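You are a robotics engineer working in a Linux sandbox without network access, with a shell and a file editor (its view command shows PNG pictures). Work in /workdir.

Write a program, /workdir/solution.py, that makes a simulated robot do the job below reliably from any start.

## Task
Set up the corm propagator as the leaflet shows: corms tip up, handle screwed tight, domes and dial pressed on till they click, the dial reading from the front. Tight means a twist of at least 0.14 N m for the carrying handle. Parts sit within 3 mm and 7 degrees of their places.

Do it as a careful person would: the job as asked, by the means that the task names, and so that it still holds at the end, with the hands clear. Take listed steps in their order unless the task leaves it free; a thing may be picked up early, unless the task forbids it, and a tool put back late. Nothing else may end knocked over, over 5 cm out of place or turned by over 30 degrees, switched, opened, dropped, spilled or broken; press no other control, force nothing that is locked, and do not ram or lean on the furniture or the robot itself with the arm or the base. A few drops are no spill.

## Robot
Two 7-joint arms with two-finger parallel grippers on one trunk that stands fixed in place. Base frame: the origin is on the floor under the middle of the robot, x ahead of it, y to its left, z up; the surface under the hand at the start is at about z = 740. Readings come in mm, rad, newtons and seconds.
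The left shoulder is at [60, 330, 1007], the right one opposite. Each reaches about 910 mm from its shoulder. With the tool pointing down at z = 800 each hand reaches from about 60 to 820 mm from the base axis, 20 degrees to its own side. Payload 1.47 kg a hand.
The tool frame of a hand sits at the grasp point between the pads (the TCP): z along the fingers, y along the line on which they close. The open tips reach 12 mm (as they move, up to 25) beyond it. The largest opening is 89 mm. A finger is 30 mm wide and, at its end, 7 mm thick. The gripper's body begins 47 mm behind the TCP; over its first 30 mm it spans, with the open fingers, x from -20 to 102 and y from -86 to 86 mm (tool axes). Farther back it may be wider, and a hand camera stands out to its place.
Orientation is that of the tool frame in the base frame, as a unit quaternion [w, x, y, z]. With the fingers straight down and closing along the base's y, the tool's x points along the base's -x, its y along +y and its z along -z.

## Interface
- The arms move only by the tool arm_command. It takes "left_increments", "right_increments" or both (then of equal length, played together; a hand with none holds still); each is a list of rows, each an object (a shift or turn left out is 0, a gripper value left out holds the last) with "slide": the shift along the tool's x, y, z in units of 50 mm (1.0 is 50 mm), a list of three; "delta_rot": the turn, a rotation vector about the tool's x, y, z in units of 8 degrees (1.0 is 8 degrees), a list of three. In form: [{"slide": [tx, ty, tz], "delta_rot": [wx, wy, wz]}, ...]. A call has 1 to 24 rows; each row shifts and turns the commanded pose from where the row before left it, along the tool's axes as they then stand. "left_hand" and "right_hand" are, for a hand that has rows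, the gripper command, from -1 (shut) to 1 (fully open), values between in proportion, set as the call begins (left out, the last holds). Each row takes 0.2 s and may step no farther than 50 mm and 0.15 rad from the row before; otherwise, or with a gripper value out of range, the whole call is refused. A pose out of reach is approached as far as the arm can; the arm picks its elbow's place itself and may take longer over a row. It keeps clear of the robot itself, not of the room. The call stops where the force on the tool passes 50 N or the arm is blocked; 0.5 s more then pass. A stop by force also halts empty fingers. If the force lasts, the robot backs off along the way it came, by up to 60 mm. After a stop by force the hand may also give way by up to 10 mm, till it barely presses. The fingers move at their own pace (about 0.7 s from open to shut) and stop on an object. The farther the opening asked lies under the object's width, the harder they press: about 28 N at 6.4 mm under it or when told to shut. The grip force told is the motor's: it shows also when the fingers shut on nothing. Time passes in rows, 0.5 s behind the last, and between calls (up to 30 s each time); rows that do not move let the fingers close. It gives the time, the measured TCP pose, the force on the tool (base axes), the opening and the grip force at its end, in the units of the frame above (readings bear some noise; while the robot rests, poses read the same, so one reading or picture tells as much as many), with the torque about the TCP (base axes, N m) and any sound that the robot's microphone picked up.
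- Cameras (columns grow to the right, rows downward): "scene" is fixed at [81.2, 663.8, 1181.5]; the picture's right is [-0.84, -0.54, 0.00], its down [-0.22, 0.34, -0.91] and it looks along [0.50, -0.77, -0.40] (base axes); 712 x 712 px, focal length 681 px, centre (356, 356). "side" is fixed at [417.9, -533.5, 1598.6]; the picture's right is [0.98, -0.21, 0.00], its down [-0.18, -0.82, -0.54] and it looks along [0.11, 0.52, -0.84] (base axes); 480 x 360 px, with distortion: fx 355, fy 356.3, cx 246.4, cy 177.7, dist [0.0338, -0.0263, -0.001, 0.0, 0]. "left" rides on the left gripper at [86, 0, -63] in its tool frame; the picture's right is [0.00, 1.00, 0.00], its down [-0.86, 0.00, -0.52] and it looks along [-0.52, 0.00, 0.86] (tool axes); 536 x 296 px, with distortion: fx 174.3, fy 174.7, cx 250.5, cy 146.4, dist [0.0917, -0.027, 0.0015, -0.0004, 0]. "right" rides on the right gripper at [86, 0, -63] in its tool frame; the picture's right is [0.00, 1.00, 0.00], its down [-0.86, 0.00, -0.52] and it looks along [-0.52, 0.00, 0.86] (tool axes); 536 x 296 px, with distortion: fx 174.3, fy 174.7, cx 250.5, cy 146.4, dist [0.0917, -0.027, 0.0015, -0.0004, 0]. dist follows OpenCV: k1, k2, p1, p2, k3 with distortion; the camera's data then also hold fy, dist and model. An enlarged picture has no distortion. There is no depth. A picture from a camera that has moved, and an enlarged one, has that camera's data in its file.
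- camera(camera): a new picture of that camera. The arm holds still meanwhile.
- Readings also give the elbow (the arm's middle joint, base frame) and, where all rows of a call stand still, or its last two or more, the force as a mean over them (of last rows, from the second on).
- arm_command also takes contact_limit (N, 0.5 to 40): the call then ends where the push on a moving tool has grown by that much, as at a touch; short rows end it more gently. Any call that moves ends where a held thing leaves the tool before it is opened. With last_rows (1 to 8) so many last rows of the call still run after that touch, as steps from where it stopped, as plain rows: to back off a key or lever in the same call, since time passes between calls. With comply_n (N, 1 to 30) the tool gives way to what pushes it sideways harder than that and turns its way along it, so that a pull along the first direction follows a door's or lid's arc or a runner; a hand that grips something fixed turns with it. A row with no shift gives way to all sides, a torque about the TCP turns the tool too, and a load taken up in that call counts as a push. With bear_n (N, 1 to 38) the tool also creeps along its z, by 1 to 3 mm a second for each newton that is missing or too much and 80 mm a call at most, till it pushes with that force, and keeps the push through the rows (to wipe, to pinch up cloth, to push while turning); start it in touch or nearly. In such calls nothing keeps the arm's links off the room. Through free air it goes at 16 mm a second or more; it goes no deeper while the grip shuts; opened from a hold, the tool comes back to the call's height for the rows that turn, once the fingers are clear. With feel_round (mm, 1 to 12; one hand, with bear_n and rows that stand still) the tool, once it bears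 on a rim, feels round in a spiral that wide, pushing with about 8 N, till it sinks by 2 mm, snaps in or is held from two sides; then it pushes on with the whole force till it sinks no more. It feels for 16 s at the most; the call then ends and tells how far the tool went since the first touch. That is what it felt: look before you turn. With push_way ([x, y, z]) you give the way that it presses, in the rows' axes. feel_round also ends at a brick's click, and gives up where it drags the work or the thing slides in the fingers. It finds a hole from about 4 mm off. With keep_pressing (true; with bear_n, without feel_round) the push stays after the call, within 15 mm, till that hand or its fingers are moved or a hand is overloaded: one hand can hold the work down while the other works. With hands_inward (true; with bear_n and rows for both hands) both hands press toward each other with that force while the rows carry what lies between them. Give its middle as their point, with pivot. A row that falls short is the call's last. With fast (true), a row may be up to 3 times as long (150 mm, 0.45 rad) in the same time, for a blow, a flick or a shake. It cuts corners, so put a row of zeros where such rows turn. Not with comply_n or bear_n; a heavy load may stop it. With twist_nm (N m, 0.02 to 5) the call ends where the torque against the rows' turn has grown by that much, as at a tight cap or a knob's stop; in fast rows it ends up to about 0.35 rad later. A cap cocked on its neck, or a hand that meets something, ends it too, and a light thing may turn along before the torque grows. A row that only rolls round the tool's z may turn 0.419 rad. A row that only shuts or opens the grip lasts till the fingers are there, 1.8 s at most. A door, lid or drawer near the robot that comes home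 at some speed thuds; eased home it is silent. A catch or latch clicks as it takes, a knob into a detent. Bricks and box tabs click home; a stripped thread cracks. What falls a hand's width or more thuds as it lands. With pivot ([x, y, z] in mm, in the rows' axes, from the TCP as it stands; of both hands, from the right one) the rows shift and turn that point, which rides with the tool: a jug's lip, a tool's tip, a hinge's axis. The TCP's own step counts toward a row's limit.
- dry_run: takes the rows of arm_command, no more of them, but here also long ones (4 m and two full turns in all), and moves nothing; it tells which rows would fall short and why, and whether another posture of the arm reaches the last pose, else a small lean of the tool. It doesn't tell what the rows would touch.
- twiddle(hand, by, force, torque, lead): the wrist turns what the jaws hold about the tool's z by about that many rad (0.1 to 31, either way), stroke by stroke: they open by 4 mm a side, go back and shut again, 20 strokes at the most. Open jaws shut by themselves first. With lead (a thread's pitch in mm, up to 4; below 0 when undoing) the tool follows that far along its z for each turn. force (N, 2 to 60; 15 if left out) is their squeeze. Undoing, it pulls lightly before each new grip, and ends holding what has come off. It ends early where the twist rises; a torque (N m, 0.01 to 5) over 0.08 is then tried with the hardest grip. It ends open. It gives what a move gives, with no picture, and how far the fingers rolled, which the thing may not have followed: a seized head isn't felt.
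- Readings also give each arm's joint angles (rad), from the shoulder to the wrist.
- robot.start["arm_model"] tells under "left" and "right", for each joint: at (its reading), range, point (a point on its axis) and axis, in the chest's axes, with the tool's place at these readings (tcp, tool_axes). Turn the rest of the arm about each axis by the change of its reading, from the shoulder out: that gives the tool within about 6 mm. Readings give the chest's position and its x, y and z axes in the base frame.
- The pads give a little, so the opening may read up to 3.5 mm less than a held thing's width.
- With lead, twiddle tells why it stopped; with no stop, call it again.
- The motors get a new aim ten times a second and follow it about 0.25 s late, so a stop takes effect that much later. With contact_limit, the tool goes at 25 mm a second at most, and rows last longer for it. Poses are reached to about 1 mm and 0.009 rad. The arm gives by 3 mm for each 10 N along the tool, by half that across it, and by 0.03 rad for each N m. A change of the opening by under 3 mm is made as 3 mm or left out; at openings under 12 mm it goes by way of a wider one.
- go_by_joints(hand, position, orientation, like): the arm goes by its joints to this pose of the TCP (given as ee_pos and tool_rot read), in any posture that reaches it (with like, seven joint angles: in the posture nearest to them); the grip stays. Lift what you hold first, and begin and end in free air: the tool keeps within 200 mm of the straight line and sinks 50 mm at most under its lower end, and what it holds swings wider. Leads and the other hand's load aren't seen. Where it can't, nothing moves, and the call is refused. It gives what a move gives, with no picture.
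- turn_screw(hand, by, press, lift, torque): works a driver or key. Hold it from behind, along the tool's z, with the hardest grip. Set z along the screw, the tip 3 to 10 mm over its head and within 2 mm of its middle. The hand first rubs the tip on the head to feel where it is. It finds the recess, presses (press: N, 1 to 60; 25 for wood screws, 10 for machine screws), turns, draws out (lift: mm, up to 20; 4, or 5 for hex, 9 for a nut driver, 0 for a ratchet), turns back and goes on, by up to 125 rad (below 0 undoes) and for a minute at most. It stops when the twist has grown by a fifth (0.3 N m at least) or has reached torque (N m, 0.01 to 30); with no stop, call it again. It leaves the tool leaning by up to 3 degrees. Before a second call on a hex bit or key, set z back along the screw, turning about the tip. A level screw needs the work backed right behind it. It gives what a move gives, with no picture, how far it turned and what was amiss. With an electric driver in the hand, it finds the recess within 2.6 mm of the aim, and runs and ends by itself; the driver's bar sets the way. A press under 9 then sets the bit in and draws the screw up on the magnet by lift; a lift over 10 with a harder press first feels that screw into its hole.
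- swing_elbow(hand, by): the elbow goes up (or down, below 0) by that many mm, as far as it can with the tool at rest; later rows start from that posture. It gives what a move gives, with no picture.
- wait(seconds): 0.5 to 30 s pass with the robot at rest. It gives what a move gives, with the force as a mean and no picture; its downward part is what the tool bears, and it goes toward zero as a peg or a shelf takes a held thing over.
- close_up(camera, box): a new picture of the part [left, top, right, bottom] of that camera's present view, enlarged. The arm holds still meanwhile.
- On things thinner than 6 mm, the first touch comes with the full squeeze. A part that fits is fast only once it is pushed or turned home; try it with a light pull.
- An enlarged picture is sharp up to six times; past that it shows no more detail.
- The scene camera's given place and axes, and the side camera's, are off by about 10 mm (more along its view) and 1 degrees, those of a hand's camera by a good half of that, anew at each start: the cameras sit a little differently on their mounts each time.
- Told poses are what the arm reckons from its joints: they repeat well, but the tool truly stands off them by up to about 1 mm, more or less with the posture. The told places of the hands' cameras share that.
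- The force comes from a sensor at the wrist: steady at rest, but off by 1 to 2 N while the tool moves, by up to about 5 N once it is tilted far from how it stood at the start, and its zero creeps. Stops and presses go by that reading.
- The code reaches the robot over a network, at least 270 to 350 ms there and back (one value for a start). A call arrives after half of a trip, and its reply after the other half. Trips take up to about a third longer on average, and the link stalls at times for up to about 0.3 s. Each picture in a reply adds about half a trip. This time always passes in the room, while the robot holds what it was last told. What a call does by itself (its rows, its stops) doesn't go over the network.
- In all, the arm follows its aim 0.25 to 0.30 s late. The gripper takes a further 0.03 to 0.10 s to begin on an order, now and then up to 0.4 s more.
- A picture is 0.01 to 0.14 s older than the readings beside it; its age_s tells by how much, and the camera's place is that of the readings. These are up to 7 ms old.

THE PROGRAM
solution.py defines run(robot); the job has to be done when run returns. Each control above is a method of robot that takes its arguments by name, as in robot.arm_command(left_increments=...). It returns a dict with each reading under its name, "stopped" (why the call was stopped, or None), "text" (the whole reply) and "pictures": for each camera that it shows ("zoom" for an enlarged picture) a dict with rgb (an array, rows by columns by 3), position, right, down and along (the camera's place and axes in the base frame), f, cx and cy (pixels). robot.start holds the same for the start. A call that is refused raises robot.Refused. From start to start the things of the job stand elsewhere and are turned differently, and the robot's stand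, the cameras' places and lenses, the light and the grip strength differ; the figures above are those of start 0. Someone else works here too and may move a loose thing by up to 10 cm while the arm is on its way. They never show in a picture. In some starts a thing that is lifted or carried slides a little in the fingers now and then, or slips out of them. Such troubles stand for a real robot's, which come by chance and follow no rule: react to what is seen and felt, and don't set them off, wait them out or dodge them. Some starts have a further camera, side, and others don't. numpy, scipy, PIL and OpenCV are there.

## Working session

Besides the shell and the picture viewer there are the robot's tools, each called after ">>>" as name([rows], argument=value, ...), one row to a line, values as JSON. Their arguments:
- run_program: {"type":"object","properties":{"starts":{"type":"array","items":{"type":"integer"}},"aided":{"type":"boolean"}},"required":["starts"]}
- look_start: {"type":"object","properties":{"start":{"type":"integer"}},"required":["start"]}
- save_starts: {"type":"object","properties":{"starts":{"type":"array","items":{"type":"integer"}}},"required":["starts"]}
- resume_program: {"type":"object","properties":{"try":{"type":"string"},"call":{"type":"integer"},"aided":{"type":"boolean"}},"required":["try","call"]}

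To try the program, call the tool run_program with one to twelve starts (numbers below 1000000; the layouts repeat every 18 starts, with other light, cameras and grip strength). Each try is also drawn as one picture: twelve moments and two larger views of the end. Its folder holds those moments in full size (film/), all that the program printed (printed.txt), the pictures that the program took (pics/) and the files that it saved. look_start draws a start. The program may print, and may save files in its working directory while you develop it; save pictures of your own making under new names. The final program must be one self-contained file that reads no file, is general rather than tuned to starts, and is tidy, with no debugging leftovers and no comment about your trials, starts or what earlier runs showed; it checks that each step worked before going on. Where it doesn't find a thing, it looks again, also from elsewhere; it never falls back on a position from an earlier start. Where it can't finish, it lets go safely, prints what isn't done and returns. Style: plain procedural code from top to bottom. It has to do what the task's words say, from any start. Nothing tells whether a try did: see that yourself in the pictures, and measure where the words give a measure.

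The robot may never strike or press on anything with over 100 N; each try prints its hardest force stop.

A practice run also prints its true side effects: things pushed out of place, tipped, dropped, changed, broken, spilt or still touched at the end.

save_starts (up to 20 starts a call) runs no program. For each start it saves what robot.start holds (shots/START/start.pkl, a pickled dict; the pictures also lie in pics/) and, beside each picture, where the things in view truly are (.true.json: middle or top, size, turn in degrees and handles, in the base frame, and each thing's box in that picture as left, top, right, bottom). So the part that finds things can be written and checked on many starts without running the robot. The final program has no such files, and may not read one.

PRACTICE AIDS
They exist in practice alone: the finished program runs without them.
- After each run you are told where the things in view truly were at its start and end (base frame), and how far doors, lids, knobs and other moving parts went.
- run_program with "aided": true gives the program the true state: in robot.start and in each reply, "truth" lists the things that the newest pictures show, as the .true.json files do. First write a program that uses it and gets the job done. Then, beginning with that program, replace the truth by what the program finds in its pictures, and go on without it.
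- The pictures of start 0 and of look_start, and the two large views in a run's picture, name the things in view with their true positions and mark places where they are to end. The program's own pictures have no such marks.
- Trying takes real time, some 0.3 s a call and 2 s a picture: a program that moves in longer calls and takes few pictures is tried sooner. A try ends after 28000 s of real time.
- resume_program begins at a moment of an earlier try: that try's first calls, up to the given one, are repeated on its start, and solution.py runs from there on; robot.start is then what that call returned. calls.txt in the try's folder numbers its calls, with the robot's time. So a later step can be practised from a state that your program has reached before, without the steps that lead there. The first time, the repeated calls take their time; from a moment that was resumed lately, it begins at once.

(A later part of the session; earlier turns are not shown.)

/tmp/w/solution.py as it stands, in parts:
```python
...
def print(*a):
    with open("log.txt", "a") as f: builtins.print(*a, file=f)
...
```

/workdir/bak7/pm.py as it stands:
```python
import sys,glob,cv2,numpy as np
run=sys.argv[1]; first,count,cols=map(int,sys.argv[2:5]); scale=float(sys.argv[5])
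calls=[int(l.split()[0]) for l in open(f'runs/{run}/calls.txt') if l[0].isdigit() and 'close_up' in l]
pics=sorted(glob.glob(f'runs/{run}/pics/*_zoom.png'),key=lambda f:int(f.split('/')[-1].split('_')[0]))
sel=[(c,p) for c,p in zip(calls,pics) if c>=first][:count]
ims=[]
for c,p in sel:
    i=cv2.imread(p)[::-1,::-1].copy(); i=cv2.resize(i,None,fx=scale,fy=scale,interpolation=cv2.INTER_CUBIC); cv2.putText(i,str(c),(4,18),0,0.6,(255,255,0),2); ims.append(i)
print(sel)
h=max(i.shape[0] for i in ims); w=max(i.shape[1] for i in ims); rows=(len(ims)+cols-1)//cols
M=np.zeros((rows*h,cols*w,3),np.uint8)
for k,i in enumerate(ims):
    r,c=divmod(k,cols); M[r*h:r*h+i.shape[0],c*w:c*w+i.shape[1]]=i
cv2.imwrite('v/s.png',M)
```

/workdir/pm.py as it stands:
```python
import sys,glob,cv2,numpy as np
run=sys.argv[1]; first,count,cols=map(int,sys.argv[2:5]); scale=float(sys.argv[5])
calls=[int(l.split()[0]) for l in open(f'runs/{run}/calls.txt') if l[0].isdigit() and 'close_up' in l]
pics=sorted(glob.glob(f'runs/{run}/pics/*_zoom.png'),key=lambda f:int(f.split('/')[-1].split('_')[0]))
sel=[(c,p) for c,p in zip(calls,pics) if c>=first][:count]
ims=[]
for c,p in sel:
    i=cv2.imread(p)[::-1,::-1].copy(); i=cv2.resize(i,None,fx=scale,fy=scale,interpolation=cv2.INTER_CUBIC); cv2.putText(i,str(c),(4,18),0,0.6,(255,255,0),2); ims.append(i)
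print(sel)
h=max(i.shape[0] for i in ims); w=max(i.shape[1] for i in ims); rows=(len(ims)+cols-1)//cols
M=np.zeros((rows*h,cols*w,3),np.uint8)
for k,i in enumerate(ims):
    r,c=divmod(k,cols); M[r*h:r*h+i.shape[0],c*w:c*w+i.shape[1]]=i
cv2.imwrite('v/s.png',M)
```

```bash
cd /workdir && python3 pm.py 077_start129 530 32 8 0.37 > /dev/null; python3 -c "
import cv2; print(cv2.imread('v/s.png').shape)"; sed -n 1250,1893p solution.py
```

```text
(436, 1584, 3)
CLICKING, RESTING = ("dial", "dome"), ("cup", "corm", "label")
# Where to try a seat, one after the other: along the pads and across them. The first tries allow for a slide
# in the fingers that the picture shows, the later ones go by the grip as it was taken.
TRIES_BY_SIGHT = [(0, 0), (0, 0), (1.2, 0), (-1.2, 0), (0, 1), (0, -1)]
TRIES_BY_GRIP = [(0, 0), (2.5, 0), (-2.5, 0), (4, 0), (-4, 0)]


def extent(part, margin):
    """Points round a part, to aim a picture by."""
    return ball(middle_of(part), max(height_of(part["kind"]), 45) + margin)


def holding(hand):
    return "held" in ARMS[hand] and not lost(hand)


def turn_between(part, goal):
    """The turn that a keyed part needs to stand like the goal."""
    angle = yaw_of(goal["R"]) - yaw_of(part["R"])
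    return {"dial": wrap(angle), "label": wrap(2 * angle) / 2}.get(part["kind"], 0)


def see_part(hand, part, others):
    """A loose part as a close look shows it, or None if it isn't there."""
    view, flat = look(hand, extent(part, 35)), part["kind"] == "label"
    guesses = [dict(part, p=part["p"] + shift, R=part["R"] @ turn(angle))
               for shift in np.r_[disc(0, 4, 4), [(0, 0, 0)]] for angle in ((0, -18, 18) if flat else (0,))]
    spread = (3, 3, 0.1, 0, 0, 8 * flat)
    for stand in (STANDS.get(part["kind"], []), []):
        fits = [fit(dict(guess, parts=stand), [view], spread, (4, 2.5, 1.5, 0.8), others) for guess in guesses]
        seen = dict(fit(max(fits, key=lambda one: one["match"]), [view], spread, (1.5, 0.8, 0.8), others), parts=[])
        score = search(view, part["name"], seen["p"], (0, 0), 2, [seen["R"]], 1)[0]["score"]
        if seen["match"] > 0.62 + 0.13 * flat and score > 0.6 * LEAST_SCORE[part["kind"]]:
            return read_dial(view, seen) if part["kind"] == "dial" else seen
    return None


def grasp(hand, part, p, width, spare=0):
    """Goes down to p, or till it touches within 'spare' of it, and tells whether the fingers shut on the part."""
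    arm, opening = ARMS[hand], ARMS[hand]["gap"]
    settle(hand, p + 32 * UP)
    unladen = arm["force"][2]
    if move(hand, p, step=3 if spare else 4, contact_limit=4)["stopped"]:
        if arm["p"][2] - p[2] > 1.4 * spare:
            rise(hand, 40)
            return False
        move(hand, arm["p"] + 0.4 * UP)
    move(hand, gap=0)
    if abs(arm["gap"] - width) > min(max(2.5, width / 10), width / 2):
        move(hand, gap=opening)
        rise(hand, 40, step=10)
        return False
    arm["held"] = dict(relative(arm, part), opening=opening, unladen=unladen)
    arm["held"]["p"][1] *= abs(arm["held"]["p"][1]) > 3
    return True


def let_go(hand):
    move(hand, gap=ARMS[hand].pop("held")["opening"])
    rise(hand, 40, step=10)


def lift(hand):
    """Draws the held part up and tells whether it came free. If the weight of its holder is felt, it is set back."""
    arm, start = ARMS[hand], ARMS[hand]["aim"]
    most = {"label": 1.2, "handle": 2.0}.get(arm["held"]["kind"], 1.5)
    for by in (8, 22):
        rise(hand, by, step=6)
        if arm["held"]["unladen"] - arm["force"][2] > most:
            move(hand, start, step=2, contact_limit=5)
            let_go(hand)
            return False
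    return True


def pick(hand, part, yaw, tilt):
    """Takes up a loose part, if a close look finds it where it was seen."""
    arm, kind = ARMS[hand], part["kind"]
    others = [other for other in loose() + seated() if other is not part]
    use(hand)
    if not travel(hand, grip_point(part, yaw, tilt) + 40 * UP, yaw, tilt, GRIPS[kind][2]):
        return False
    seen = see_part(hand, part, others)
    if not seen:
        return False
    yaw = arm["yaw"] + turn_between(part, seen)
    p = grip_point(seen, yaw, tilt)
    move(hand, p + 32 * UP, yaw)
    if not grasp(hand, seen, p, GRIPS[kind][1]) or not lift(hand):
        return False
    if kind == "label":
        arm["held"]["R"] = arm["R"].T @ turn(np.degrees(np.arctan2(-arm["R"][0, 1], arm["R"][1, 1])))
    STATE["loose"] = {tray: [other for other in parts if other is not part] for tray, parts in STATE["loose"].items()}
    STATE["stands"] += [placed(seen, stand) for stand in STANDS.get(kind, [])]
    return True


def upright_tilt(hand):
    """The hand's tilt at which the held part stands upright."""
    axis = ARMS[hand]["held"]["R"][:, 2]
    return np.degrees(np.arctan2(-axis[0], -axis[2]))


def carry(hand, p, yaw, tilt):
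    """Brings the held part's foot to p, and tells whether it got there."""
    return holding(hand) and travel(hand, p - orient(yaw, tilt) @ ARMS[hand]["held"]["p"], yaw, tilt)


def lower(hand, goal, height, limit):
    """Lowers the held part to that height over the goal, or till it meets something. Tells its height then."""
    arm = ARMS[hand]
    move(hand, arm["aim"] + (goal["p"][2] + height - carried(hand)["p"][2]) * UP, step=1.3, contact_limit=limit)
    return carried(hand)["p"][2] - goal["p"][2]


def lay_on_tray(hand):
    """Lowers the held part onto the clearest spot of a tray; one that hangs head down is laid on its side."""
    arm, things = ARMS[hand], columns()
    points, top = hand_points(arm["held"]["opening"], arm["held"]), -arm["held"]["R"][2, 2]
    tilt = upright_tilt(hand) if top > 0.8 else -65 * (top < -0.6)
    lowest = (points @ orient(0, tilt)[2]).min()
    poses = [(to_world(tray, (x, y, 16 - lowest)), yaw) for tray in STATE["trays"].values()
             for x in range(-90, 91, 30) for y in range(-75, 76, 30) for yaw in range(0, 360, 45)]
    merits = [min(clearance(points, p, orient(yaw, tilt), things), 25) - strain(hand, p, yaw, tilt) for p, yaw in poses]
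    p, yaw = poses[np.argmax(merits + RANDOM.uniform(0, 3, len(poses)))]
    if travel(hand, p + 10 * UP, yaw, tilt):
        move(hand, p - 25 * UP, step=2, contact_limit=3)


def put_down(hand):
    if holding(hand):
        lay_on_tray(hand)
    let_go(hand)


def see_held(hand, view, trust):
    """Notes where the held part is, if the picture shows that it has slid or turned between the pads.
    The less trust there is in the grip, the more readily the picture is believed."""
    arm, part = ARMS[hand], carried(hand)
    pads = to_world(arm, (tip_z(arm["gap"]) - 8) * UP)

    def merit(one):
        return one["match"] - 0.008 * trust * np.linalg.norm(one["p"] - part["p"])

    def best(guesses, spread):
        fits = [fit(guess, [view], spread, (3, 2, 1.2, 0.8), seated(), arm["R"], pads) for guess in guesses]
        return max(fits, key=merit)

    slides = [dict(part, p=part["p"] + slide * arm["R"][:, 2]) for slide in (0, -3, 3, -6, 6, 9)]
    found = best(slides, (0.5, 0.5, 3, 1, 1, 0))
    if found["match"] < 0.8:
        E, edges, guesses = visible_edges(view, part, []), evidence(view, view["f"] / 130)[0], []
        shifts = 1.5 * (np.indices((17, 1, 13)).reshape(3, -1).T - (8, 0, 4)) @ arm["R"].T + pads
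        for lean in range(-21, 22, 3):
            R = Rot.from_rotvec(lean * arm["R"][:, 1], degrees=True).as_matrix()
            score = edge_score(view, edges, shifts[:, None] + (E[:, :3] - pads) @ R.T, E[:, 3:6] @ R.T)
            guesses.append(dict(part, p=shifts[score.argmax()] + R @ (part["p"] - pads), R=R @ part["R"]))
        turned = best(guesses, (2, 0.5, 2, 2, 3, 0))
        found = turned if merit(turned) > merit(found) + 0.04 * trust else found
    slid = found["match"] > 0.6 + 0.1 * trust and found["count"] > 20 and np.linalg.norm(found["p"] - part["p"]) > 1.8
    if slid:
        arm["held"] = relative(arm, found)


def see_seat(hand, view, seat):
    """Where the seat is now, by a close look from over it."""
    goal = placed(STATE["base"], seat)
    cups = [cup for cup in seated() if cup["kind"] == "cup" and np.linalg.norm((cup["p"] - goal["p"])[:2]) < 10]
    holder = cups[0] if cups else dict(STATE["base"], parts=[])
    others = [other for other in seated() if not cups or np.linalg.norm((other["p"] - holder["p"])) > 1]
    others += [carried(hand)] + [STATE["base"]] * len(cups)
    near = fit(holder, [view], (1, 1, 0.2, 0, 0, 0), (2, 1.2, 0.8), others)
    goal["p"] += (near["p"] - holder["p"]) * (near["match"] > 0.5)
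    goal["p"][2] = TABLE + seat["p"][2]
    return goal


def screw_in(hand, goal):
    """Starts the handle on its thread, with a new grip if it sits askew."""
    arm = ARMS[hand]
    if abs(arm["held"]["p"][0]) > 1.5 or abs(upright_tilt(hand)) > 2:
        on_stud = dict(goal, p=np.r_[goal["p"][:2], carried(hand)["p"][2]])
        move(hand, arm["p"], gap=GRIPS["handle"][2])
        move(hand, grip_point(on_stud, 0, 0), tilt=0, step=4)
        move(hand, gap=0)
        arm["held"].update(relative(arm, on_stud))
    move(hand, yaw=arm["yaw"] - 300, bear_n=4, twist_nm=0.1)


def tighten(hand):
    for _ in range(4):
        reply = note(STATE["robot"].twiddle(hand=hand, by=12, force=15, torque=0.22, lead=1.5))
        take_aim_from_reading(hand)
        if reply["stopped"]:
            return "rose to the torque" in reply["stopped"]
    return False


def push_home(hand, goal):
    """Lowers the held part into its seat and tells whether it went home."""
    kind = goal["kind"]
    mouth, inside = MOUTHS[kind]
    if not settle(hand, goal["p"] + (mouth + 5) * UP, ARMS[hand]["held"]["p"], contact_limit=4):
        return False
    height = lower(hand, goal, -7, 3)
    if height > 1.5 and kind != "handle":
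        height = lower(hand, goal, -7, 7)
    if height > inside or not holding(hand):
        return False
    if kind == "handle":
        screw_in(hand, goal)
    if kind in CLICKING and "snap" not in STATE["reply"]["text"]:
        lower(hand, goal, -14, 26)
        return "snap" in STATE["reply"]["text"]
    return True


def hover_over(hand, seat, height, yaw, tilt):
    """Carries the held part to that height over its seat, and after the base if that has moved."""
    for _ in range(3):
        spot = to_world(STATE["base"], seat["p"])
        if not carry(hand, spot + height * UP, yaw, tilt):
            return False
        if see_base(hand, spot):
            return True
        find_base(hand)
    return False


def insert(hand, seat, yaw):
    """Carries the held part to its seat and fits it there; where it meets the rim, it lifts and tries anew."""
    arm, kind = ARMS[hand], seat["kind"]
    gripped, planned_tilt = arm["held"], upright_tilt(hand)
    height, tilt = 45 if kind == "dome" else MOUTHS[kind][0] + 15, planned_tilt
    for count, (along, across) in enumerate(TRIES_BY_SIGHT + TRIES_BY_GRIP):
        if not hover_over(hand, seat, height, yaw, tilt):
            return False
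        view = look(hand, np.r_[extent(carried(hand), 12), ball(to_world(STATE["base"], seat["p"]), 55)])
        arm["held"] = gripped
        if count < len(TRIES_BY_SIGHT) and kind != "corm":  # too little of a corm shows between the fingers
            see_held(hand, view, 0.3 if count else 1)
        goal = see_seat(hand, view, seat)
        goal["p"] += turn(arm["yaw"]) @ (along, across, 0)
        yaw, tilt = arm["yaw"] + turn_between(carried(hand), goal), upright_tilt(hand)
        if comfort(hand, goal, yaw, tilt, hand_points(gripped["opening"]), columns(goal["p"])) < -50:
            tilt = planned_tilt
        if not carry(hand, goal["p"] + height * UP, yaw, tilt):
            return False
        home = push_home(hand, goal)
        move(hand, arm["p"])
        if home:
            return True
        rise(hand, goal["p"][2] + height - carried(hand)["p"][2], step=5)
    return False


def stands_straight(part, goal):
    return lean_of(part["R"]) < 6 and abs(turn_between(part, goal)) < 6


def is_sunk(part, seat):
    """Whether a part that was seen from several sides stands straight and right down in its seat."""
    goal = placed(STATE["base"], seat)
    beside, over = np.linalg.norm((part["p"] - goal["p"])[:2]), part["p"][2] - TABLE - seat["p"][2]
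    return stands_straight(part, goal) and beside < 5 and abs(over) < 2.5


def in_seat(hand, seat):
    """Looks whether a part sits as it should. A label has some play in its slot."""
    goal, flat = placed(STATE["base"], seat), seat["kind"] == "label"
    view, others = look(hand, extent(goal, 25)), seated() + [STATE["base"]]
    leans = Rot.from_euler("xy", [(0, 0)] + [(3.5 * i, 3 * j) for i, j in CORNERS] * flat, degrees=True).as_matrix()
    part = max((fit(dict(goal, R=goal["R"] @ lean), [view], (2, 2, 1, 2, 2, 2 * flat), (3, 2, 1.2, 0.8), others)
                for lean in leans), key=lambda one: one["match"])
    part = read_dial(view, part) if seat["kind"] == "dial" else part
    off = np.linalg.norm(middle_of(part) - middle_of(goal))
    return part["match"] > (0.78 if flat else 0.5) and stands_straight(part, goal) and off < 2.8


# ---------------------------------------------------------------- going after a part that has slipped away
# Turn of the hand, how far it stands back and up, and its tilt, for three looks at one spot.
ANGLES = [(20, 0, 200, -20), (20, 90, 180, 5), (110, 70, 180, 5)]


def known():
    """All the things whose places are known, and a hand that holds a part out."""
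    parts = [part for part in loose() if not part.get("unseen")]
    stands = [placed(part, stand) for part in parts for stand in STANDS.get(part["kind"], [])]
    things = [STATE["base"], *STATE["trays"].values()] + seated() + parts + stands + STATE["stands"]
    return [dict(thing, parts=[]) for thing in things] + [tool(hand) for hand in ARMS if "held" in ARMS[hand]]


def hand_for(spot):
    return "left" if spot[1] > 0 else "right"


def look_round(hand, spot, size):
    """Pictures of a spot from three sides."""
    use(hand)
    views = []
    for angle in ANGLES:
        look_from(hand, np.r_[spot[:2], max(spot[2], TABLE + 20)], *angle)
        views.append(look(hand, ball(spot, size)))
    return views


def see_stray(hand, guess):
    """A part's pose by close looks from three sides, or None if they don't show it there."""
    views = look_round(hand, middle_of(guess), max(height_of(guess["kind"]), 50) + 45)
    turns = np.array([guess["R"]] * 4 + [guess["R"] @ np.diag([1, -1, -1])]).repeat(4000, 0)
    poses = shaken(np.tile(middle_of(guess), (len(turns), 1)), turns, 5, 12)
    part = refit(spot_stray(views, guess["name"], *poses, known(), (2, 1.2, 0.7))[0], guess, views, known())
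    part["p"] = part["p"] + np.clip(-room(skin(part), [*STATE["trays"].values(), STATE["base"]]).min(), 0, 2) * UP
    for view in views if part["kind"] == "dial" else []:
        part = read_dial(view, part)
    least = 0.05 if part["kind"] == "label" and part["match"] > 0.72 else 0.09
    return part if part["match"] > 0.58 and credit(part) > least else None


def apart_from(part, others):
    return [other for other in others if np.linalg.norm(middle_of(other) - middle_of(part)) > 20]


def find_stray(name, spot):
    """Looks for a part round a spot, then over the rest of the table, and last wherever a faint sign of it showed."""
    places, faint = [STATE["base"]["p"] + (70, 0, 0)] + [tray["p"] for tray in STATE["trays"].values()], []
    places.sort(key=lambda place: np.linalg.norm(place - spot))
    for place in [spot] + places + [place - (130, 0, 0) for place in places]:
        place = np.r_[place[:2], TABLE + 20]
        views = look_round(hand_for(place), place, 300)
        guesses = spot_stray(views, name, *landings(name.split()[-1], place, 180, known()), known(), (3.5, 2.5, 1.5, 1))
        for _ in range(2):
            if guesses and guesses[0]["score"] > 0.09:
                part = see_stray(hand_for(guesses[0]["p"]), guesses[0])
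                if part:
                    return part
                guesses = apart_from(guesses[0], guesses)
        faint += guesses
    for _ in range(4):
        guess = max(faint, key=credit, default=None)
        part = guess and see_stray(hand_for(guess["p"]), guess)
        if part:
            return part
        faint = apart_from(guess, faint)
    raise RuntimeError("a %s has gone astray and wasn't found" % name)


def pinch(points, tips, yaw, tilt):
    """The TCP for shutting on a part with the fingertips about at 'tips', and the part's width there."""
    R = orient(yaw, tilt)
    x, y, z = ((points - tips) @ R).T
    y, well_inside = (y[(np.abs(x) < 13) & (z < depth)] for depth in (0.5, -2.5))
    if len(well_inside) < 12 or np.ptp(y) > min(np.ptp(well_inside) + 1, OPEN - 12) or z.min() < -55:
        return None
    return {"p": tips + R @ (0, (y.min() + y.max()) / 2, -tip_z(np.ptp(y))), "width": np.ptp(y), "gap": np.ptp(y) + 9}


def ways_to_hold(part):
    """Grips on a part that lies anyhow: by its top to seat it, by its side to hand it over, or any to move it.
    A grip's slant is the hand's tilt at which the part would stand upright."""
    kind, axis, points = part["kind"], part["R"][:, 2], skin(part)
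    levels, least, most = SIDE_GRIPS[kind]
    guide = part["R"][:, 1] if kind == "label" and axis[2] > 0.65 else axis
    for yaw in np.degrees(np.arctan2(guide[1], guide[0])) + np.arange(0, 360, 10):
        along = np.abs(turn(yaw)[:, 1] @ part["R"])
        x, _, z = turn(-yaw) @ axis
        lean = np.degrees(np.arctan2(x, z))
        frame = turn(yaw) @ Rot.from_euler("y", lean, degrees=True).as_matrix()
        spin = yaw_of(frame.T @ part["R"])

        def squared(level, spin):
            """The part as the pads will turn it."""
            return dict(part, p=to_world(part, level * UP) - level * frame[:, 2], R=frame @ turn(spin))

        tips, width, opening = GRIPS[kind]
        if along[1] > 0.8 and along[0] < 0.1 if kind == "label" else along[2] < 0.2:
            held = squared(tips + 4, 0 if kind == "label" else spin)
            for slant in [0] if kind == "handle" else range(-30, 31, 5):
                p = held["p"] + frame @ grip_point({"kind": kind, "p": np.zeros(3)}, 0, slant)
                yield {"way": "top", "part": held, "p": p, "yaw": yaw, "tilt": slant - lean, "slant": slant, "spin": spin,
                       "width": width, "gap": min(opening, width + 13), "spare": 1, "skew": along[2]}
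        slants = np.sign(lean) * np.arange(75, 106, 5) if along[2] < 0.2 and 35 < abs(lean) < 145 else []
        for level, slant in product(levels, slants):
            held = squared(level, spin)
            past_axis = to_world(held, level * UP) + most * orient(yaw, slant - lean)[:, 2]
            grip = pinch(skin(held), past_axis, yaw, slant - lean)
            if grip:
                yield dict(grip, way="side", part=held, yaw=yaw, tilt=slant - lean, slant=slant, spare=most - least + 1,
                           skew=along[2] + 0.06 * levels.index(level))
        if (along.max() if kind == "label" else max(along[2], 1 - along[2] ** 2)) < 0.96:
            continue
        for depth in {most, min(most, middle_of(part)[2] + 14 - points[:, 2].max())} if axis[2] ** 2 > 0.4 else [most]:
            for shift, tilt in product(range(-20, 21, 10), (0, -20, 20)):
                grip = pinch(points, middle_of(part) + orient(yaw, tilt) @ (shift, 0, depth), yaw, tilt)
                if grip:
                    skew = 0.5 * np.sqrt(1 - along.max() ** 2) * (kind == "label") + along[2] * (1.1 - along[2])
                    skew += abs(shift) / 200 + (20 - tilt) / 80 * (axis[2] < -0.7)
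                    yield dict(grip, way="any", part=part, yaw=yaw, tilt=tilt, spare=most - least + 1, skew=skew)


def room_for(grip, things):
    """How much room the open hand has on its way down to a grip."""
    tips = [(x, side * (grip["gap"] / 2 + y), tip_z(grip["gap"]))
            for x, y, side in product(range(-15, 16, 3), (0, 3.5, 7), (-1, 1))]
    P = np.r_[hand_points(grip["gap"]), tips] @ orient(grip["yaw"], grip["tilt"]).T + grip["p"]
    P = np.vstack([P + (grip["spare"] - 1 + up) * UP for up in (0, 10, 22, 36, 55)])
    leaflet = max(STATE["leaflet"], middle_of(grip["part"])[0] + 20) + 0.4 * (P[:, 2] - TABLE)
    return min(room(P, things).min(), (leaflet + 5 - P[:, 0]).min())


def alike(grip, other):
    return np.linalg.norm(grip["p"] - other["p"]) < 12 and abs(wrap(2 * (grip["yaw"] - other["yaw"]))) < 50


def plan_stray(part, goal, hands):
    """The best grip on a stray part, or None if there is no room for any."""
    kind, options, ends = part["kind"], [], {}
    things = [thing for thing in known() if distance(thing, middle_of(part)) < 130]
    points, at_goal = hand_points(GRIPS[kind][2]), columns(goal["p"])
    for grip in ways_to_hold(part):
        for hand in hands if abs(grip["tilt"]) <= 40 else []:
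            merit = {"top": 18, "side": 9, "any": 0}[grip["way"]] + RANDOM.uniform() - 12 * grip["skew"]
            merit -= 0.06 * abs(grip["tilt"]) + 0.3 * strain(hand, grip["p"], grip["yaw"], grip["tilt"]) ** 1.2
            merit -= 10 * sum(alike(grip, missed) for missed in STATE["missed"])
            if grip["way"] == "top":
                turns = {"dial": [-grip["spin"]], "label": [0, 180]}.get(kind, range(0, 360, 10))
                yaws = [heading(hand, goal["p"]) - 22] if kind == "handle" else yaw_of(goal["R"]) + np.array(turns)
                key = (hand, grip["slant"], yaws[0])
                if key not in ends:
                    ends[key] = max((comfort(hand, goal, yaw, grip["slant"], points, at_goal), yaw) for yaw in yaws)
                merit += 0.7 * min(ends[key][0] - 10, 0) - 0.08 * abs(grip["slant"])
                grip = dict(grip, goal_yaw=ends[key][1])
            elif grip["way"] == "side":
                merit -= 0.1 * abs(abs(grip["slant"]) - 90) + (SIDE[hand] * goal["p"][1] > 0)
            options.append(dict(grip, hand=hand, merit=merit))
    best = {"merit": -30}
    for grip in sorted(options, key=lambda grip: -grip["merit"]):
        if grip["merit"] + 4 > best["merit"]:
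            space = room_for(grip, things)
            merit = grip["merit"] + min(space, 4) + 12 * min(space, 0)
            if merit > best["merit"]:
                best = dict(grip, merit=merit)
    return best if "hand" in best else None


def seize(grip):
    """Tries a grip on a stray part; one that fails is noted, so that the next try goes another way."""
    hand = grip["hand"]
    use(hand)
    if (travel(hand, grip["p"] + 45 * UP, grip["yaw"], grip["tilt"], grip["gap"])
            and grasp(hand, grip["part"], grip["p"], grip["width"], grip["spare"])):
        return True
    STATE["missed"].append(grip)
    return False


def hand_over(giver, goal):
    """Turns the held part upright over the base's side, and has the other hand take it from above. Tells that grip."""
    arm, taker, side = ARMS[giver], OTHER[giver], SIDE[giver]
    tilt = np.clip(upright_tilt(giver), -90, 90)
    x, y, _ = STATE["base"]["p"]
    spot = np.r_[min(x - 15, 565), (0, 915) if goal["kind"] == "handle" else (np.clip(y + 100 * side, -150, 150), 945)]
    if not travel(giver, spot, -90 * side * np.sign(tilt), 0) or move(giver, tilt=tilt)["stopped"] or lost(giver):
        return None
    for _ in range(3):
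        part = see_stray(taker, carried(giver)) if holding(giver) else None
        grip = part and plan_stray(part, goal, [taker])
        if grip and grip["way"] == "top" and seize(grip):
            move(giver, gap=arm.pop("held")["opening"] + 6)
            move(giver, arm["aim"] + (0, 60 * side, 0), step=10)
            move(giver, arm["aim"] + (0, 170 * side, 0))
            move(giver, tilt=0)
            park(giver)
            return grip
    park(taker)
    move(giver, tilt=0)
    return None


def recover(part, seat):
    """Gets a stray part upright into a hand. Tells the hand and its yaw for the seat, or None."""
    seat["astray"], goal = part["p"], placed(STATE["base"], seat)
    grip = plan_stray(part, goal, ARMS)
    if not grip or not seize(grip) or not lift(grip["hand"]):
        return None
    hand = grip["hand"]
    if grip["way"] != "top":
        grip = grip["way"] == "side" and holding(hand) and hand_over(hand, goal)
    if not grip:
        put_down(hand)
        seat["astray"] = ARMS[hand]["p"]
    return grip and (grip["hand"], grip["goal_yaw"])


# ---------------------------------------------------------------- the job
def seats():
    """The leaflet's parts and their seats in order: the back row first, and first the side far from the tray."""
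    from_left, from_right = (3, 2, 1, 0), (2, 3, 0, 1)
    steps = ([("handle", PLATE * UP), ("dial", DIAL_RING)] + [("cup", RINGS[i]) for i in from_left]
             + [("dark corm" if RINGS[i][0] < 0 else "pale corm", RINGS[i] + 25 * UP) for i in from_left]
             + [("dome", RINGS[i] + 30 * UP) for i in from_right]
             + [("black label" if SLOTS[i][0] < 0 else "white label", SLOTS[i]) for i in from_right])
    return [{"name": name, "kind": name.split()[-1], "p": p, "R": np.eye(3), "tries": 0} for name, p in steps]


def tray_of(name):
    return next(tray for tray in KIT if name in KIT[tray])


def standing(name, viewpoint):
    """The parts of that name that a new look shows standing on their tray."""
    survey(tray_of(name), viewpoint)
    return [part for part in loose() if part["name"] == name and not part.get("unseen")]


def all_on_tray(name):
    return len(standing(name, VIEWPOINTS[0])) == left_to_seat(tray_of(name))[name]


def fetch(seat):
    """Takes a part for the seat from its tray. Tells the hand that has it and its yaw for the seat, or None."""
    name, tray = seat["name"], tray_of(seat["name"])
    for viewpoint in VIEWPOINTS[:1] + VIEWPOINTS:
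        choice = plan(standing(name, viewpoint), placed(STATE["base"], seat))
        if choice and pick(*choice[:4]):
            return choice[0], choice[4]
    seat["astray"] = STATE["trays"][tray]["p"]
    STATE["loose"][tray] = [part for part in STATE["loose"][tray] if part["name"] != name]
    return None


def sits_well(hand, seat):
    """Whether a close look, or else looks from three sides, show the part right in its seat."""
    if in_seat(hand, seat):
        return True
    part = see_stray(hand, placed(STATE["base"], seat))
    return bool(part) and is_sunk(part, seat)


def check_corms():
    """Looks at the corms that stand open in their cups, and takes the first one that has been knocked off the list."""
    for seat in [seat for seat in STATE["seated"] if seat["kind"] == "corm" and not is_seated("dome", seat["p"])]:
        spot = to_world(STATE["base"], seat["p"])
        hand = hand_for(spot)
        use(hand)
        look_from(hand, spot, 20, 0, 130, 0)
        see_base(hand, spot)
        STATE["seated"] = [other for other in STATE["seated"] if other is not seat]
        if not sits_well(hand, seat):
            seat["astray"] = spot
            return
        STATE["seated"].append(seat)


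def fit_part(seat):
    """Makes one try at filling a seat, and tells whether it worked. A part that gets away is noted as astray."""
    if "astray" in seat:
        part = find_stray(seat["name"], seat["astray"])
        if seat["kind"] in RESTING and is_sunk(part, seat):
            return True
        taken = recover(part, seat)
    else:
        taken = fetch(seat)
    if not taken:
        return False
    hand, yaw = taken
    if not insert(hand, seat, yaw):
        fell_at_seat = lost(hand) and np.linalg.norm((to_local(STATE["base"], carried(hand)["p"]) - seat["p"])[:2]) < 30
        seat["tries"] += 2 * holding(hand)
        put_down(hand)
        seat["astray"] = ARMS[hand]["p"]
        if fell_at_seat:
            return seat["kind"] in RESTING and sits_well(hand, seat)
        if all_on_tray(seat["name"]):
            del seat["astray"]
        return False
    if seat["kind"] == "handle" and not tighten(hand):
        raise RuntimeError("the handle isn't tight")
    let_go(hand)
    seat["astray"] = ARMS[hand]["p"]
    if seat["kind"] == "handle" or sits_well(hand, seat):
        return True
    if seat["kind"] in CLICKING:
        print("A %s clicked home, but the picture doesn't show it straight." % seat["name"])
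    return seat["kind"] in CLICKING


def look_things_over():
    for hand in ARMS:
        leave_start(hand)
    for name, hand in NEAR_HAND.items():
        use(hand)
        calibrate(hand)
        find_tray(name)
    for name in ("purple tray", "brown tray"):
        survey(name, VIEWPOINTS[0])
    set_base(10)


def build(todo):
    """Fills the seats in order. After a mishap, the corms are checked before the work goes on."""
    while True:
        seat = next((seat for seat in todo if not is_seated(seat["kind"], seat["p"])), None)
        if not seat:
            return
        seat["tries"] += 1
        if seat["tries"] > 12:
            raise RuntimeError("a %s couldn't be fitted" % seat["name"])
        set_base(30)
        if fit_part(seat):
            del seat["astray"]
            STATE["seated"].append(seat)
            if seat["kind"] == "handle":
                find_base("right")
                set_base(10)
        if seat["tries"] > 1 or "astray" in seat:
            check_corms()


def clear_hands():
    """Sets down whatever is still held and takes both hands away from the work."""
    for hand in ARMS:
        if "held" in ARMS[hand]:
            use(hand)
            put_down(hand)
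    for hand in ARMS:
        park(hand)


def run(robot):
    begin(robot)
    todo = seats()
    try:
        look_things_over()
        build(todo)
        find_base("right")
        print("All parts are fitted.")
    except (RuntimeError, robot.Refused) as trouble:
        print("Stopped:", trouble)
        print("Not done:", ", ".join(seat["name"] for seat in todo if not is_seated(seat["kind"], seat["p"])))
    try:
        clear_hands()
    except robot.Refused as trouble:
        print("The hands couldn't be parked:", trouble)
```

```bash
cd /workdir && python3 pm.py 077_start129 548 30 6 0.55 > /dev/null; python3 -c "
import cv2; print(cv2.imread('v/s.png').shape)"
```

```text
(810, 1770, 3)
```

View /workdir/v/s.png

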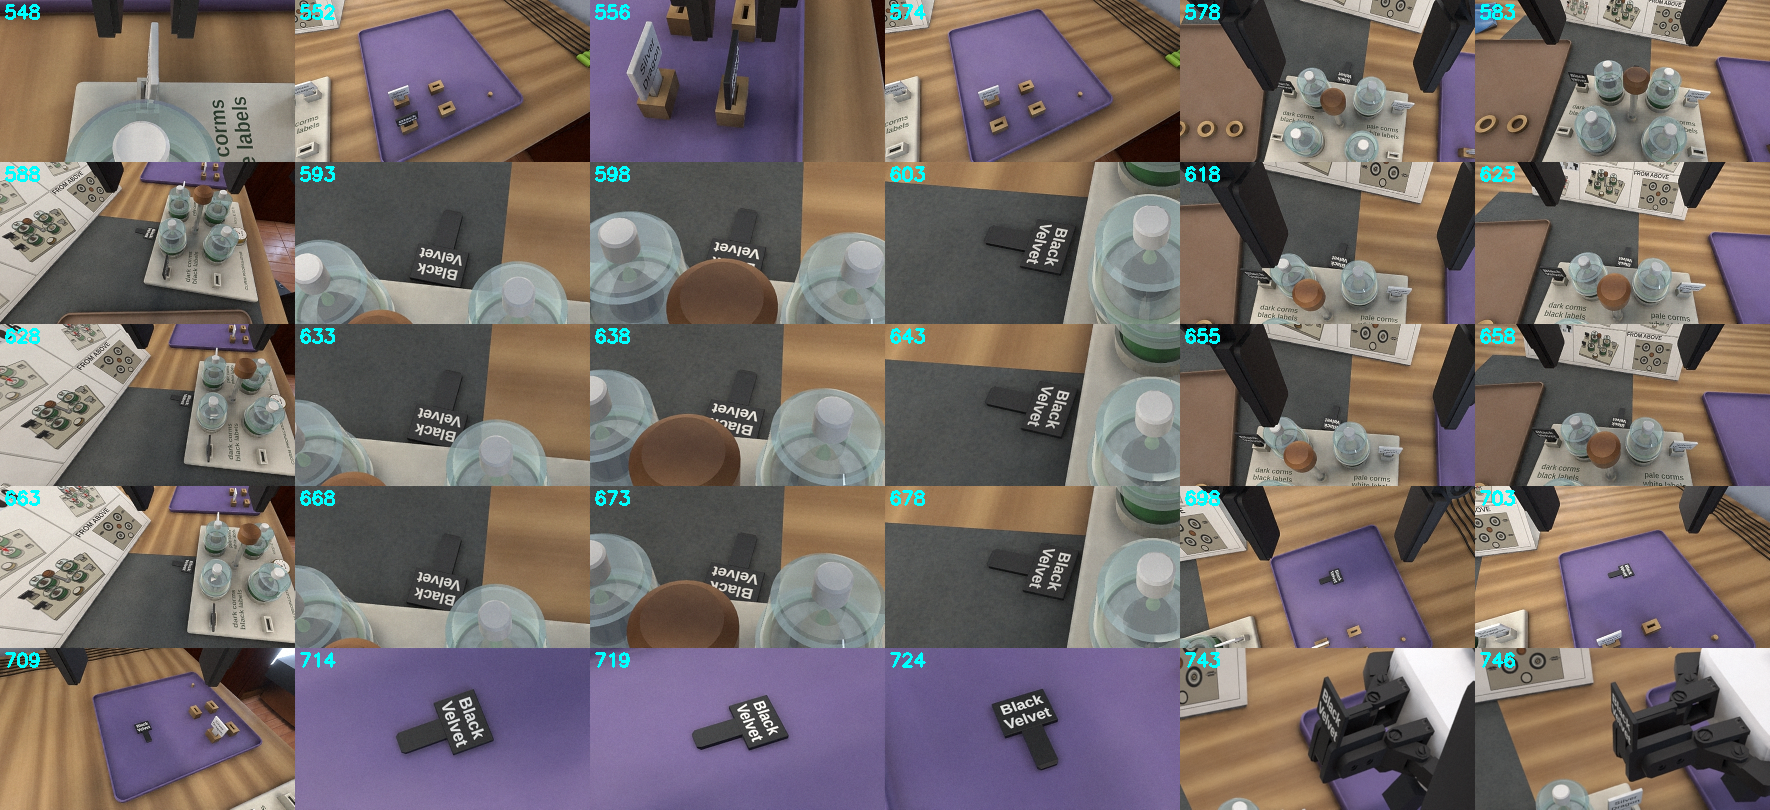

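```bash
cd /workdir && for d in runs/077_start*; do echo $d calls $(wc -l < $d/calls.txt) zooms $(grep -c close_up $d/calls.txt) twiddle $(grep -c twiddle $d/calls.txt) end $(tail -1 $d/calls.txt) "|" $(cat $d/printed.txt); python3 - "$d" <<'E'
import sys
rows=[l.split() for l in open(sys.argv[1]+'/calls.txt') if l[0].isdigit()]
t=[float(r[1]) for r in rows]
print('   long gaps:',[(rows[i][0],round(t[i]-t[i-1]),rows[i][3]) for i in range(1,len(t)) if t[i]-t[i-1]>11])
E
done
```

```text
runs/077_start122 calls 588 zooms 105 twiddle 2 end 588 1283.2 s arm_command | All parts are fitted.
   long gaps: [('86', 49, 'twiddle'), ('87', 44, 'twiddle')]
runs/077_start123 calls 610 zooms 105 twiddle 2 end 610 1292.8 s arm_command | All parts are fitted.
   long gaps: [('87', 48, 'twiddle'), ('88', 47, 'twiddle')]
runs/077_start124 calls 600 zooms 105 twiddle 2 end 600 1272.7 s arm_command | All parts are fitted.
   long gaps: [('85', 48, 'twiddle'), ('86', 45, 'twiddle')]
runs/077_start125 calls 636 zooms 110 twiddle 2 end 636 1357.5 s arm_command | All parts are fitted.
   long gaps: [('96', 48, 'twiddle'), ('97', 46, 'twiddle')]
runs/077_start126 calls 636 zooms 109 twiddle 2 end 636 1403.8 s arm_command | All parts are fitted.
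   long gaps: [('110', 49, 'twiddle'), ('111', 45, 'twiddle')]
runs/077_start127 calls 629 zooms 109 twiddle 2 end 629 1357.6 s arm_command | All parts are fitted.
   long gaps: [('110', 48, 'twiddle'), ('111', 46, 'twiddle')]
runs/077_start128 calls 605 zooms 105 twiddle 2 end 605 1273.7 s arm_command | All parts are fitted.
   long gaps: [('84', 48, 'twiddle'), ('85', 45, 'twiddle')]
runs/077_start129 calls 813 zooms 133 twiddle 2 end 813 1822.0 s arm_command | All parts are fitted.
   long gaps: [('86', 50, 'twiddle'), ('87', 45, 'twiddle'), ('589', 21, 'arm_command'), ('629', 18, 'arm_command'), ('664', 18, 'arm_command'), ('710', 16, 'arm_command')]
runs/077_start131 calls 627 zooms 110 twiddle 2 end 627 1396.6 s arm_command | All parts are fitted.
   long gaps: [('84', 49, 'twiddle'), ('85', 46, 'twiddle')]
runs/077_start137 calls 595 zooms 105 twiddle 2 end 595 1364.2 s arm_command | All parts are fitted.
   long gaps: [('3', 13, 'arm_command'), ('89', 49, 'twiddle'), ('90', 45, 'twiddle')]
runs/077_start138 calls 603 zooms 105 twiddle 2 end 603 1277.0 s arm_command | All parts are fitted.
   long gaps: [('85', 48, 'twiddle'), ('86', 45, 'twiddle')]
runs/077_start139 calls 605 zooms 105 twiddle 2 end 605 1311.3 s arm_command | All parts are fitted.
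   long gaps: [('3', 12, 'arm_command'), ('84', 48, 'twiddle'), ('85', 47, 'twiddle')]
```

```bash
cd /workdir && for s in 125 131 126 127; do python3 pm.py 077_start$s 0 110 14 0.24 > /dev/null; cp v/s.png v/all$s.png; done; python3 -c "
import cv2; print(cv2.imread('v/all125.png').shape)"
```

```text
(568, 1806, 3)
```

View /workdir/v/all125.png

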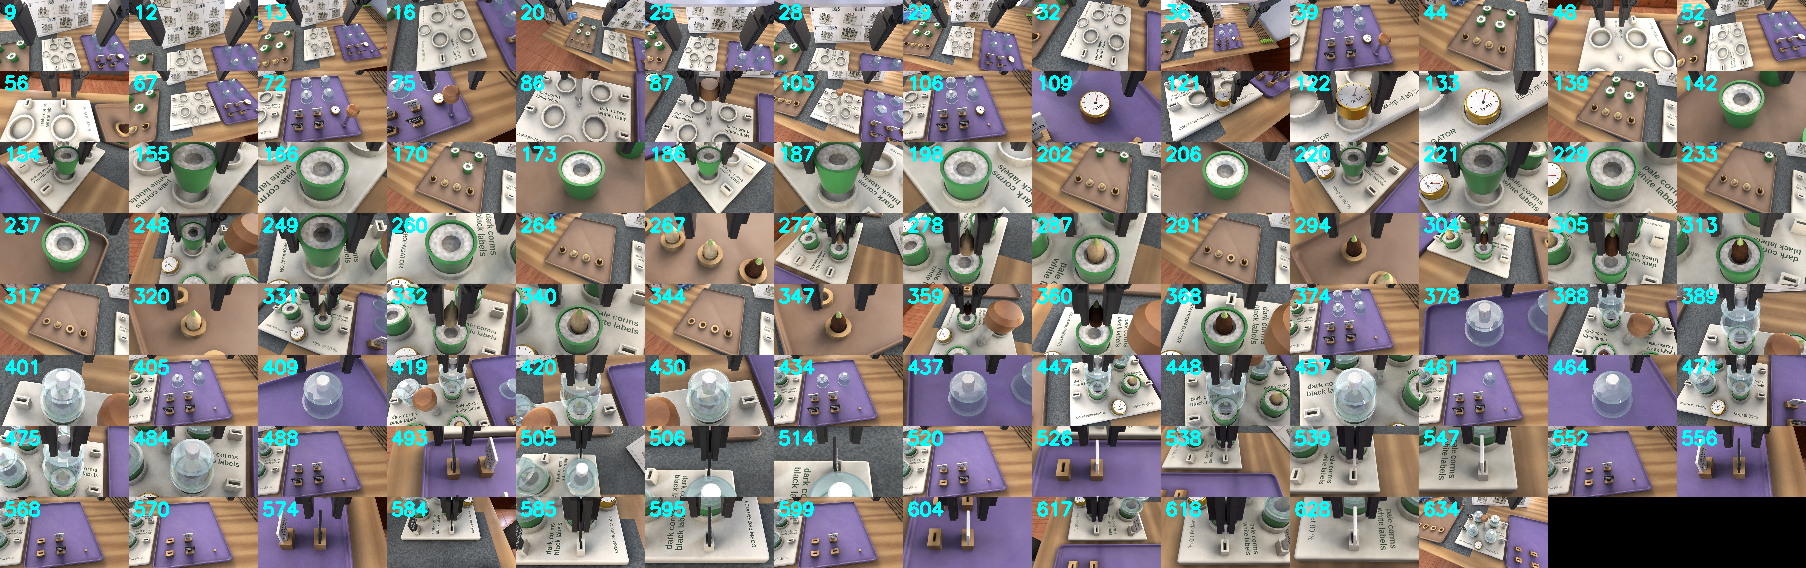

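View /workdir/v/all131.png

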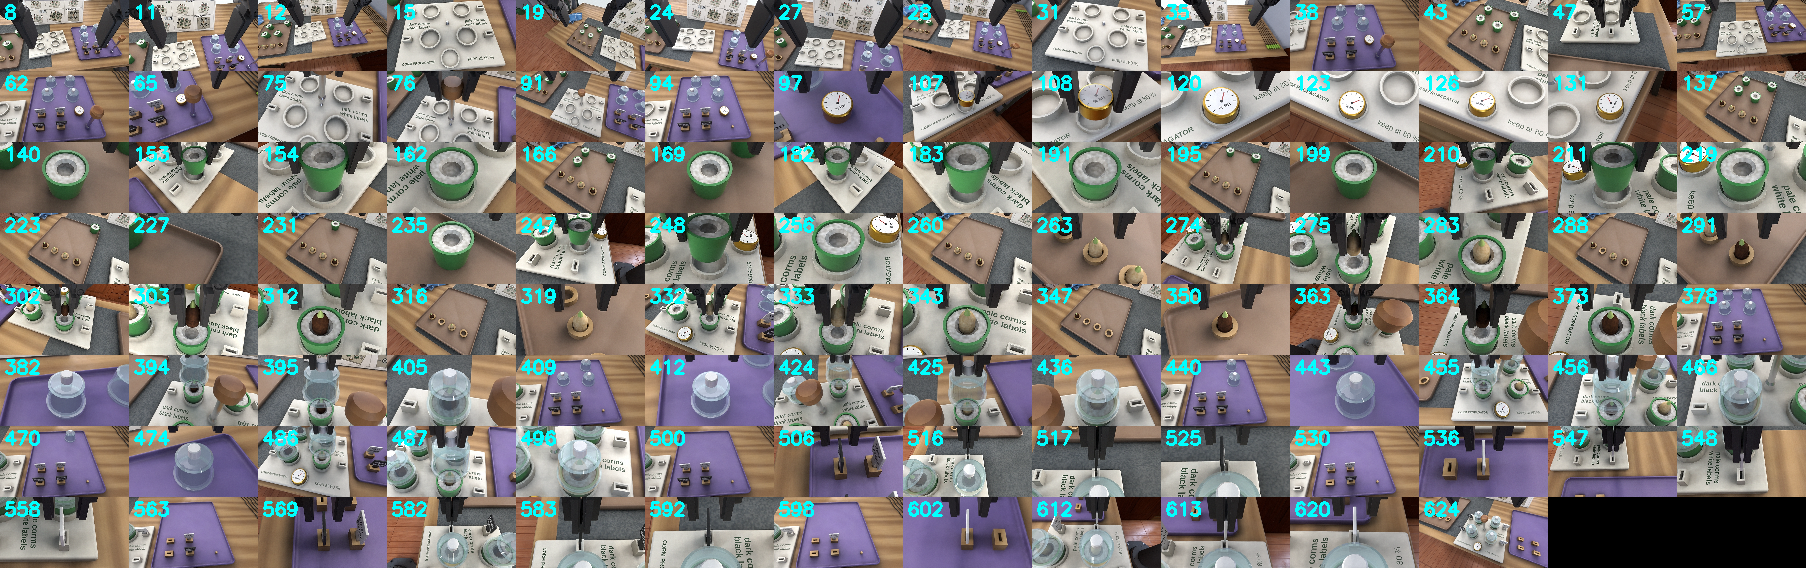

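```bash
cd /workdir && python3 pm.py 077_start131 120 4 2 1.5 > /dev/null; cp v/s.png v/d131.png; python3 pm.py 077_start126 43 10 5 0.65 >/dev/null; cp v/s.png v/a.png;  python3 pm.py 077_start127 43 10 5 0.65 >/dev/null; python3 -c "
import cv2,numpy as np
cv2.imwrite('v/s2.png',np.vstack([cv2.imread('v/a.png'),cv2.imread('v/s.png')]))"; grep -n "def read_dial" -A22 solution.py; sed -n 1141,1250p solution.py
```

```text
499:def read_dial(view, dial):
500-    """The dial, turned as its red needle shows, unless an earlier look showed the needle more clearly.
501-    The needle stands 46.5 degrees to the right of the face's top."""
502-    angles = np.arange(0, 360, 2.0)
503-    spokes = np.array([[turn(a) @ (r, 0, 17.4) for r in np.arange(3, 10.5, 0.5)] for a in angles])
504-    uv = project(view, to_world(dial, spokes))
505-    red, green, blue = (sample(view["rgb"][..., k], uv) / view["white"][k] + 1 for k in range(3))
506-    redness = np.log(2 * red / (green + blue)).mean(1)
507-    redness = np.maximum(redness - (np.median(redness) + redness.max()) / 2, 0)
508-    if redness.max() < dial.get("needle", 0):
509-        return dial
510-    needle = np.degrees(np.angle(redness @ np.exp(1j * np.radians(angles))))
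511-    return dict(dial, R=dial["R"] @ turn(needle - 43.5), needle=redness.max())
512-
513-
514-def table_edge(view, tray):
515-    """The x of the table's front edge: the first clear change of colour before the tray."""
516-    front = to_world(tray, [(-TRAY[0], -TRAY[1], 0), (-TRAY[0], TRAY[1], 0)])[:, 0].min()
517-    xs = front - np.arange(10, 80.0)
518-    strip = np.stack(np.broadcast_arrays(xs[:, None], tray["p"][1] + np.arange(-100, 100, 4), TABLE), -1)
519-    uv = project(view, strip)
520-    colour = np.log(np.median([sample(view["rgb"][..., k], uv) for k in range(3)], 2) + 5.0)
521-    tint = ndimage.gaussian_filter1d(colour - colour.mean(0), 2, order=1)
def find_base(hand):
    """Looks for the base again, round where it was last seen."""
    use(hand)
    for aside, _, _ in VIEWPOINTS:
        look_from(hand, STATE["base"]["p"], aside, 60, 260, 5)
        view = look(hand, ball(STATE["base"]["p"], 380))
        base = fit_base(STATE["base"], view, (10, 10, 0.5, 0, 0, 5), FROM_AFAR)
        base = base if base["match"] > 0.62 else spot_base(view, STATE["base"]["p"], 130)
        if base:
            STATE["base"] = base
            return
    raise RuntimeError("the base wasn't found again")


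# ---------------------------------------------------------------- setting the base straight
def base_at(middle, yaw):
    """The base with the middle of its plate at that spot."""
    return {"kind": "base", "p": np.r_[middle[:2], TABLE] + turn(yaw) @ (0, 15, 0), "R": turn(yaw)}


def way_home():
    """Poses that lead the base, between the trays, to the table's edge with its front toward the robot."""
    base, trays = STATE["base"], STATE["trays"].values()
    edge = max(STATE["edge"], 350)
    ys = np.arange(*sorted(tray["p"][1] for tray in trays), 2)

    def space(P):
        return min(distance(tray, P).min() for tray in trays)

    plate = rectangle((0, -15, 2), 120, 97.5, step=15)[:, :3]
    x = max(edge + 106, min(edge + 175, 560))
    spare = np.array([space(to_world(base_at((x, y), -90), plate)) for y in ys])
    home = (x, min(ys[spare >= min(spare.max(), 14)], key=abs), -90)
    yaw = -90 + wrap(yaw_of(base["R"]) + 90)
    stops = [np.r_[to_world(base, (0, -15, 0))[:2], yaw], home]
    if abs(yaw + 90) > 12:
        spot = max(((x, y) for x in edge + np.arange(130, 200, 10) for y in ys), key=lambda q: space(np.r_[q, TABLE + 8]))
        stops[1:1] = [spot + (yaw,), spot + (-90,)]
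    way = [stops[0]]
    for a, b in zip(np.array(stops), np.array(stops[1:])):
        way += list(np.linspace(a, b, int(np.linalg.norm((b - a) * (1, 1, 2)) / 12) + 2)[1:])
    return np.array(way)


def slot_grip(pose, slot, flip, tilt):
    """TCP and yaw for holding the base by a label slot; pose is the plate's middle and its yaw."""
    yaw = pose[2] + flip
    return grip_point({"kind": "slot", "p": to_world(base_at(pose, pose[2]), slot)}, yaw, tilt), yaw


def drag_base(way):
    """Slides the base along the way, as far as one grip on an empty label slot will do."""
    options, points = [], hand_points(GRIPS["slot"][2])
    empty = [slot for slot in SLOTS if not is_seated("label", slot)]
    for hand, slot, flip, tilt in product(ARMS, empty, (0, 180), (0, 15, -15)):
        grips = [slot_grip(pose, slot, flip, tilt) for pose in way]
        whole = wrist_yaw(hand, *grips[0]) - grips[0][1]
        spans = [stretch(hand, p + 40 * UP, orient(yaw, tilt)) for p, yaw in grips]
        rolls = [abs(yaw + whole - heading(hand, p) - 180 * SIDE[hand]) for p, yaw in grips]
        count = int(np.argmax(np.r_[(np.array(spans) > 635) | (np.array(rolls) > 162), True]))
        things = columns(to_world(STATE["base"], slot))
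        if count > 1 and clearance(points, grips[0][0], orient(grips[0][1], tilt), things) > 4:
            options.append((count - max(spans[:count]) / 1000 - abs(tilt) / 20, count, hand, slot, flip, tilt))
    if not options:
        raise RuntimeError("the base is out of reach")
    _, count, hand, slot, flip, tilt = max(options, key=lambda option: option[0])
    arm = ARMS[hand]
    use(hand)
    p, yaw = slot_grip(way[0], slot, flip, tilt)
    travel(hand, p + 45 * UP, yaw, tilt, GRIPS["slot"][2])
    if see_base(hand, to_world(STATE["base"], slot)):
        start = np.r_[to_world(STATE["base"], (0, -15, 0))[:2], way[0, 2] + wrap(yaw_of(STATE["base"]["R"]) - way[0, 2])]
        p, yaw = slot_grip(start, slot, flip, tilt)
        whole = wrist_yaw(hand, p, yaw) - yaw
        move(hand, p + 25 * UP, yaw + whole)
        if not move(hand, p, step=4, contact_limit=6)["stopped"]:
            move(hand, gap=0)
            if abs(arm["gap"] - GRIPS["slot"][1]) < 2.5:
                grips = [slot_grip(pose, slot, flip, tilt) for pose in way[1:count]]
                leads = np.clip(np.diff(way[:count, 2]), -5, 5)  # the slot twists a little in the fingers
                follow(hand, [np.r_[p, yaw + whole + lead, tilt] for (p, yaw), lead in zip(grips, leads)])
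                STATE["base"] = base_at(way[count - 1], way[count - 1, 2])
        move(hand, gap=GRIPS["slot"][2])
        rise(hand, 40)
    find_base(hand)


def set_base(leeway):
    """Slides the base home, unless it is there within that many mm and half as many degrees."""
    for _ in range(6):
        way = way_home()
        if all(np.abs(way[-1] - way[0]) < leeway * np.array([1, 1, 0.5])):
            return
        drag_base(way)
    raise RuntimeError("the base couldn't be set straight")


def see_base(hand, spot):
    """Takes a close look at the base round a spot, and tells whether it is about where it was."""
    view = look(hand, ball(spot, 160))
    base = fit_base(STATE["base"], view, (4, 4, 0.7, 0, 0, 1.5), (5, 3, 2, 1.2, 0.8))
    if base["match"] > 0.53:
        STATE["base"] = base
    return base["match"] > 0.53


# ---------------------------------------------------------------- taking and fitting a part
# How high over its seat a part's foot meets the mouth of the seat, and under what height it is surely inside.
MOUTHS = {"handle": (12, 8.5), "dial": (6, 3.5), "cup": (11, 5.5), "corm": (9, 6), "dome": (6, 3.5), "label": (16, 8)}
CLICKING, RESTING = ("dial", "dome"), ("cup", "corm", "label")
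```

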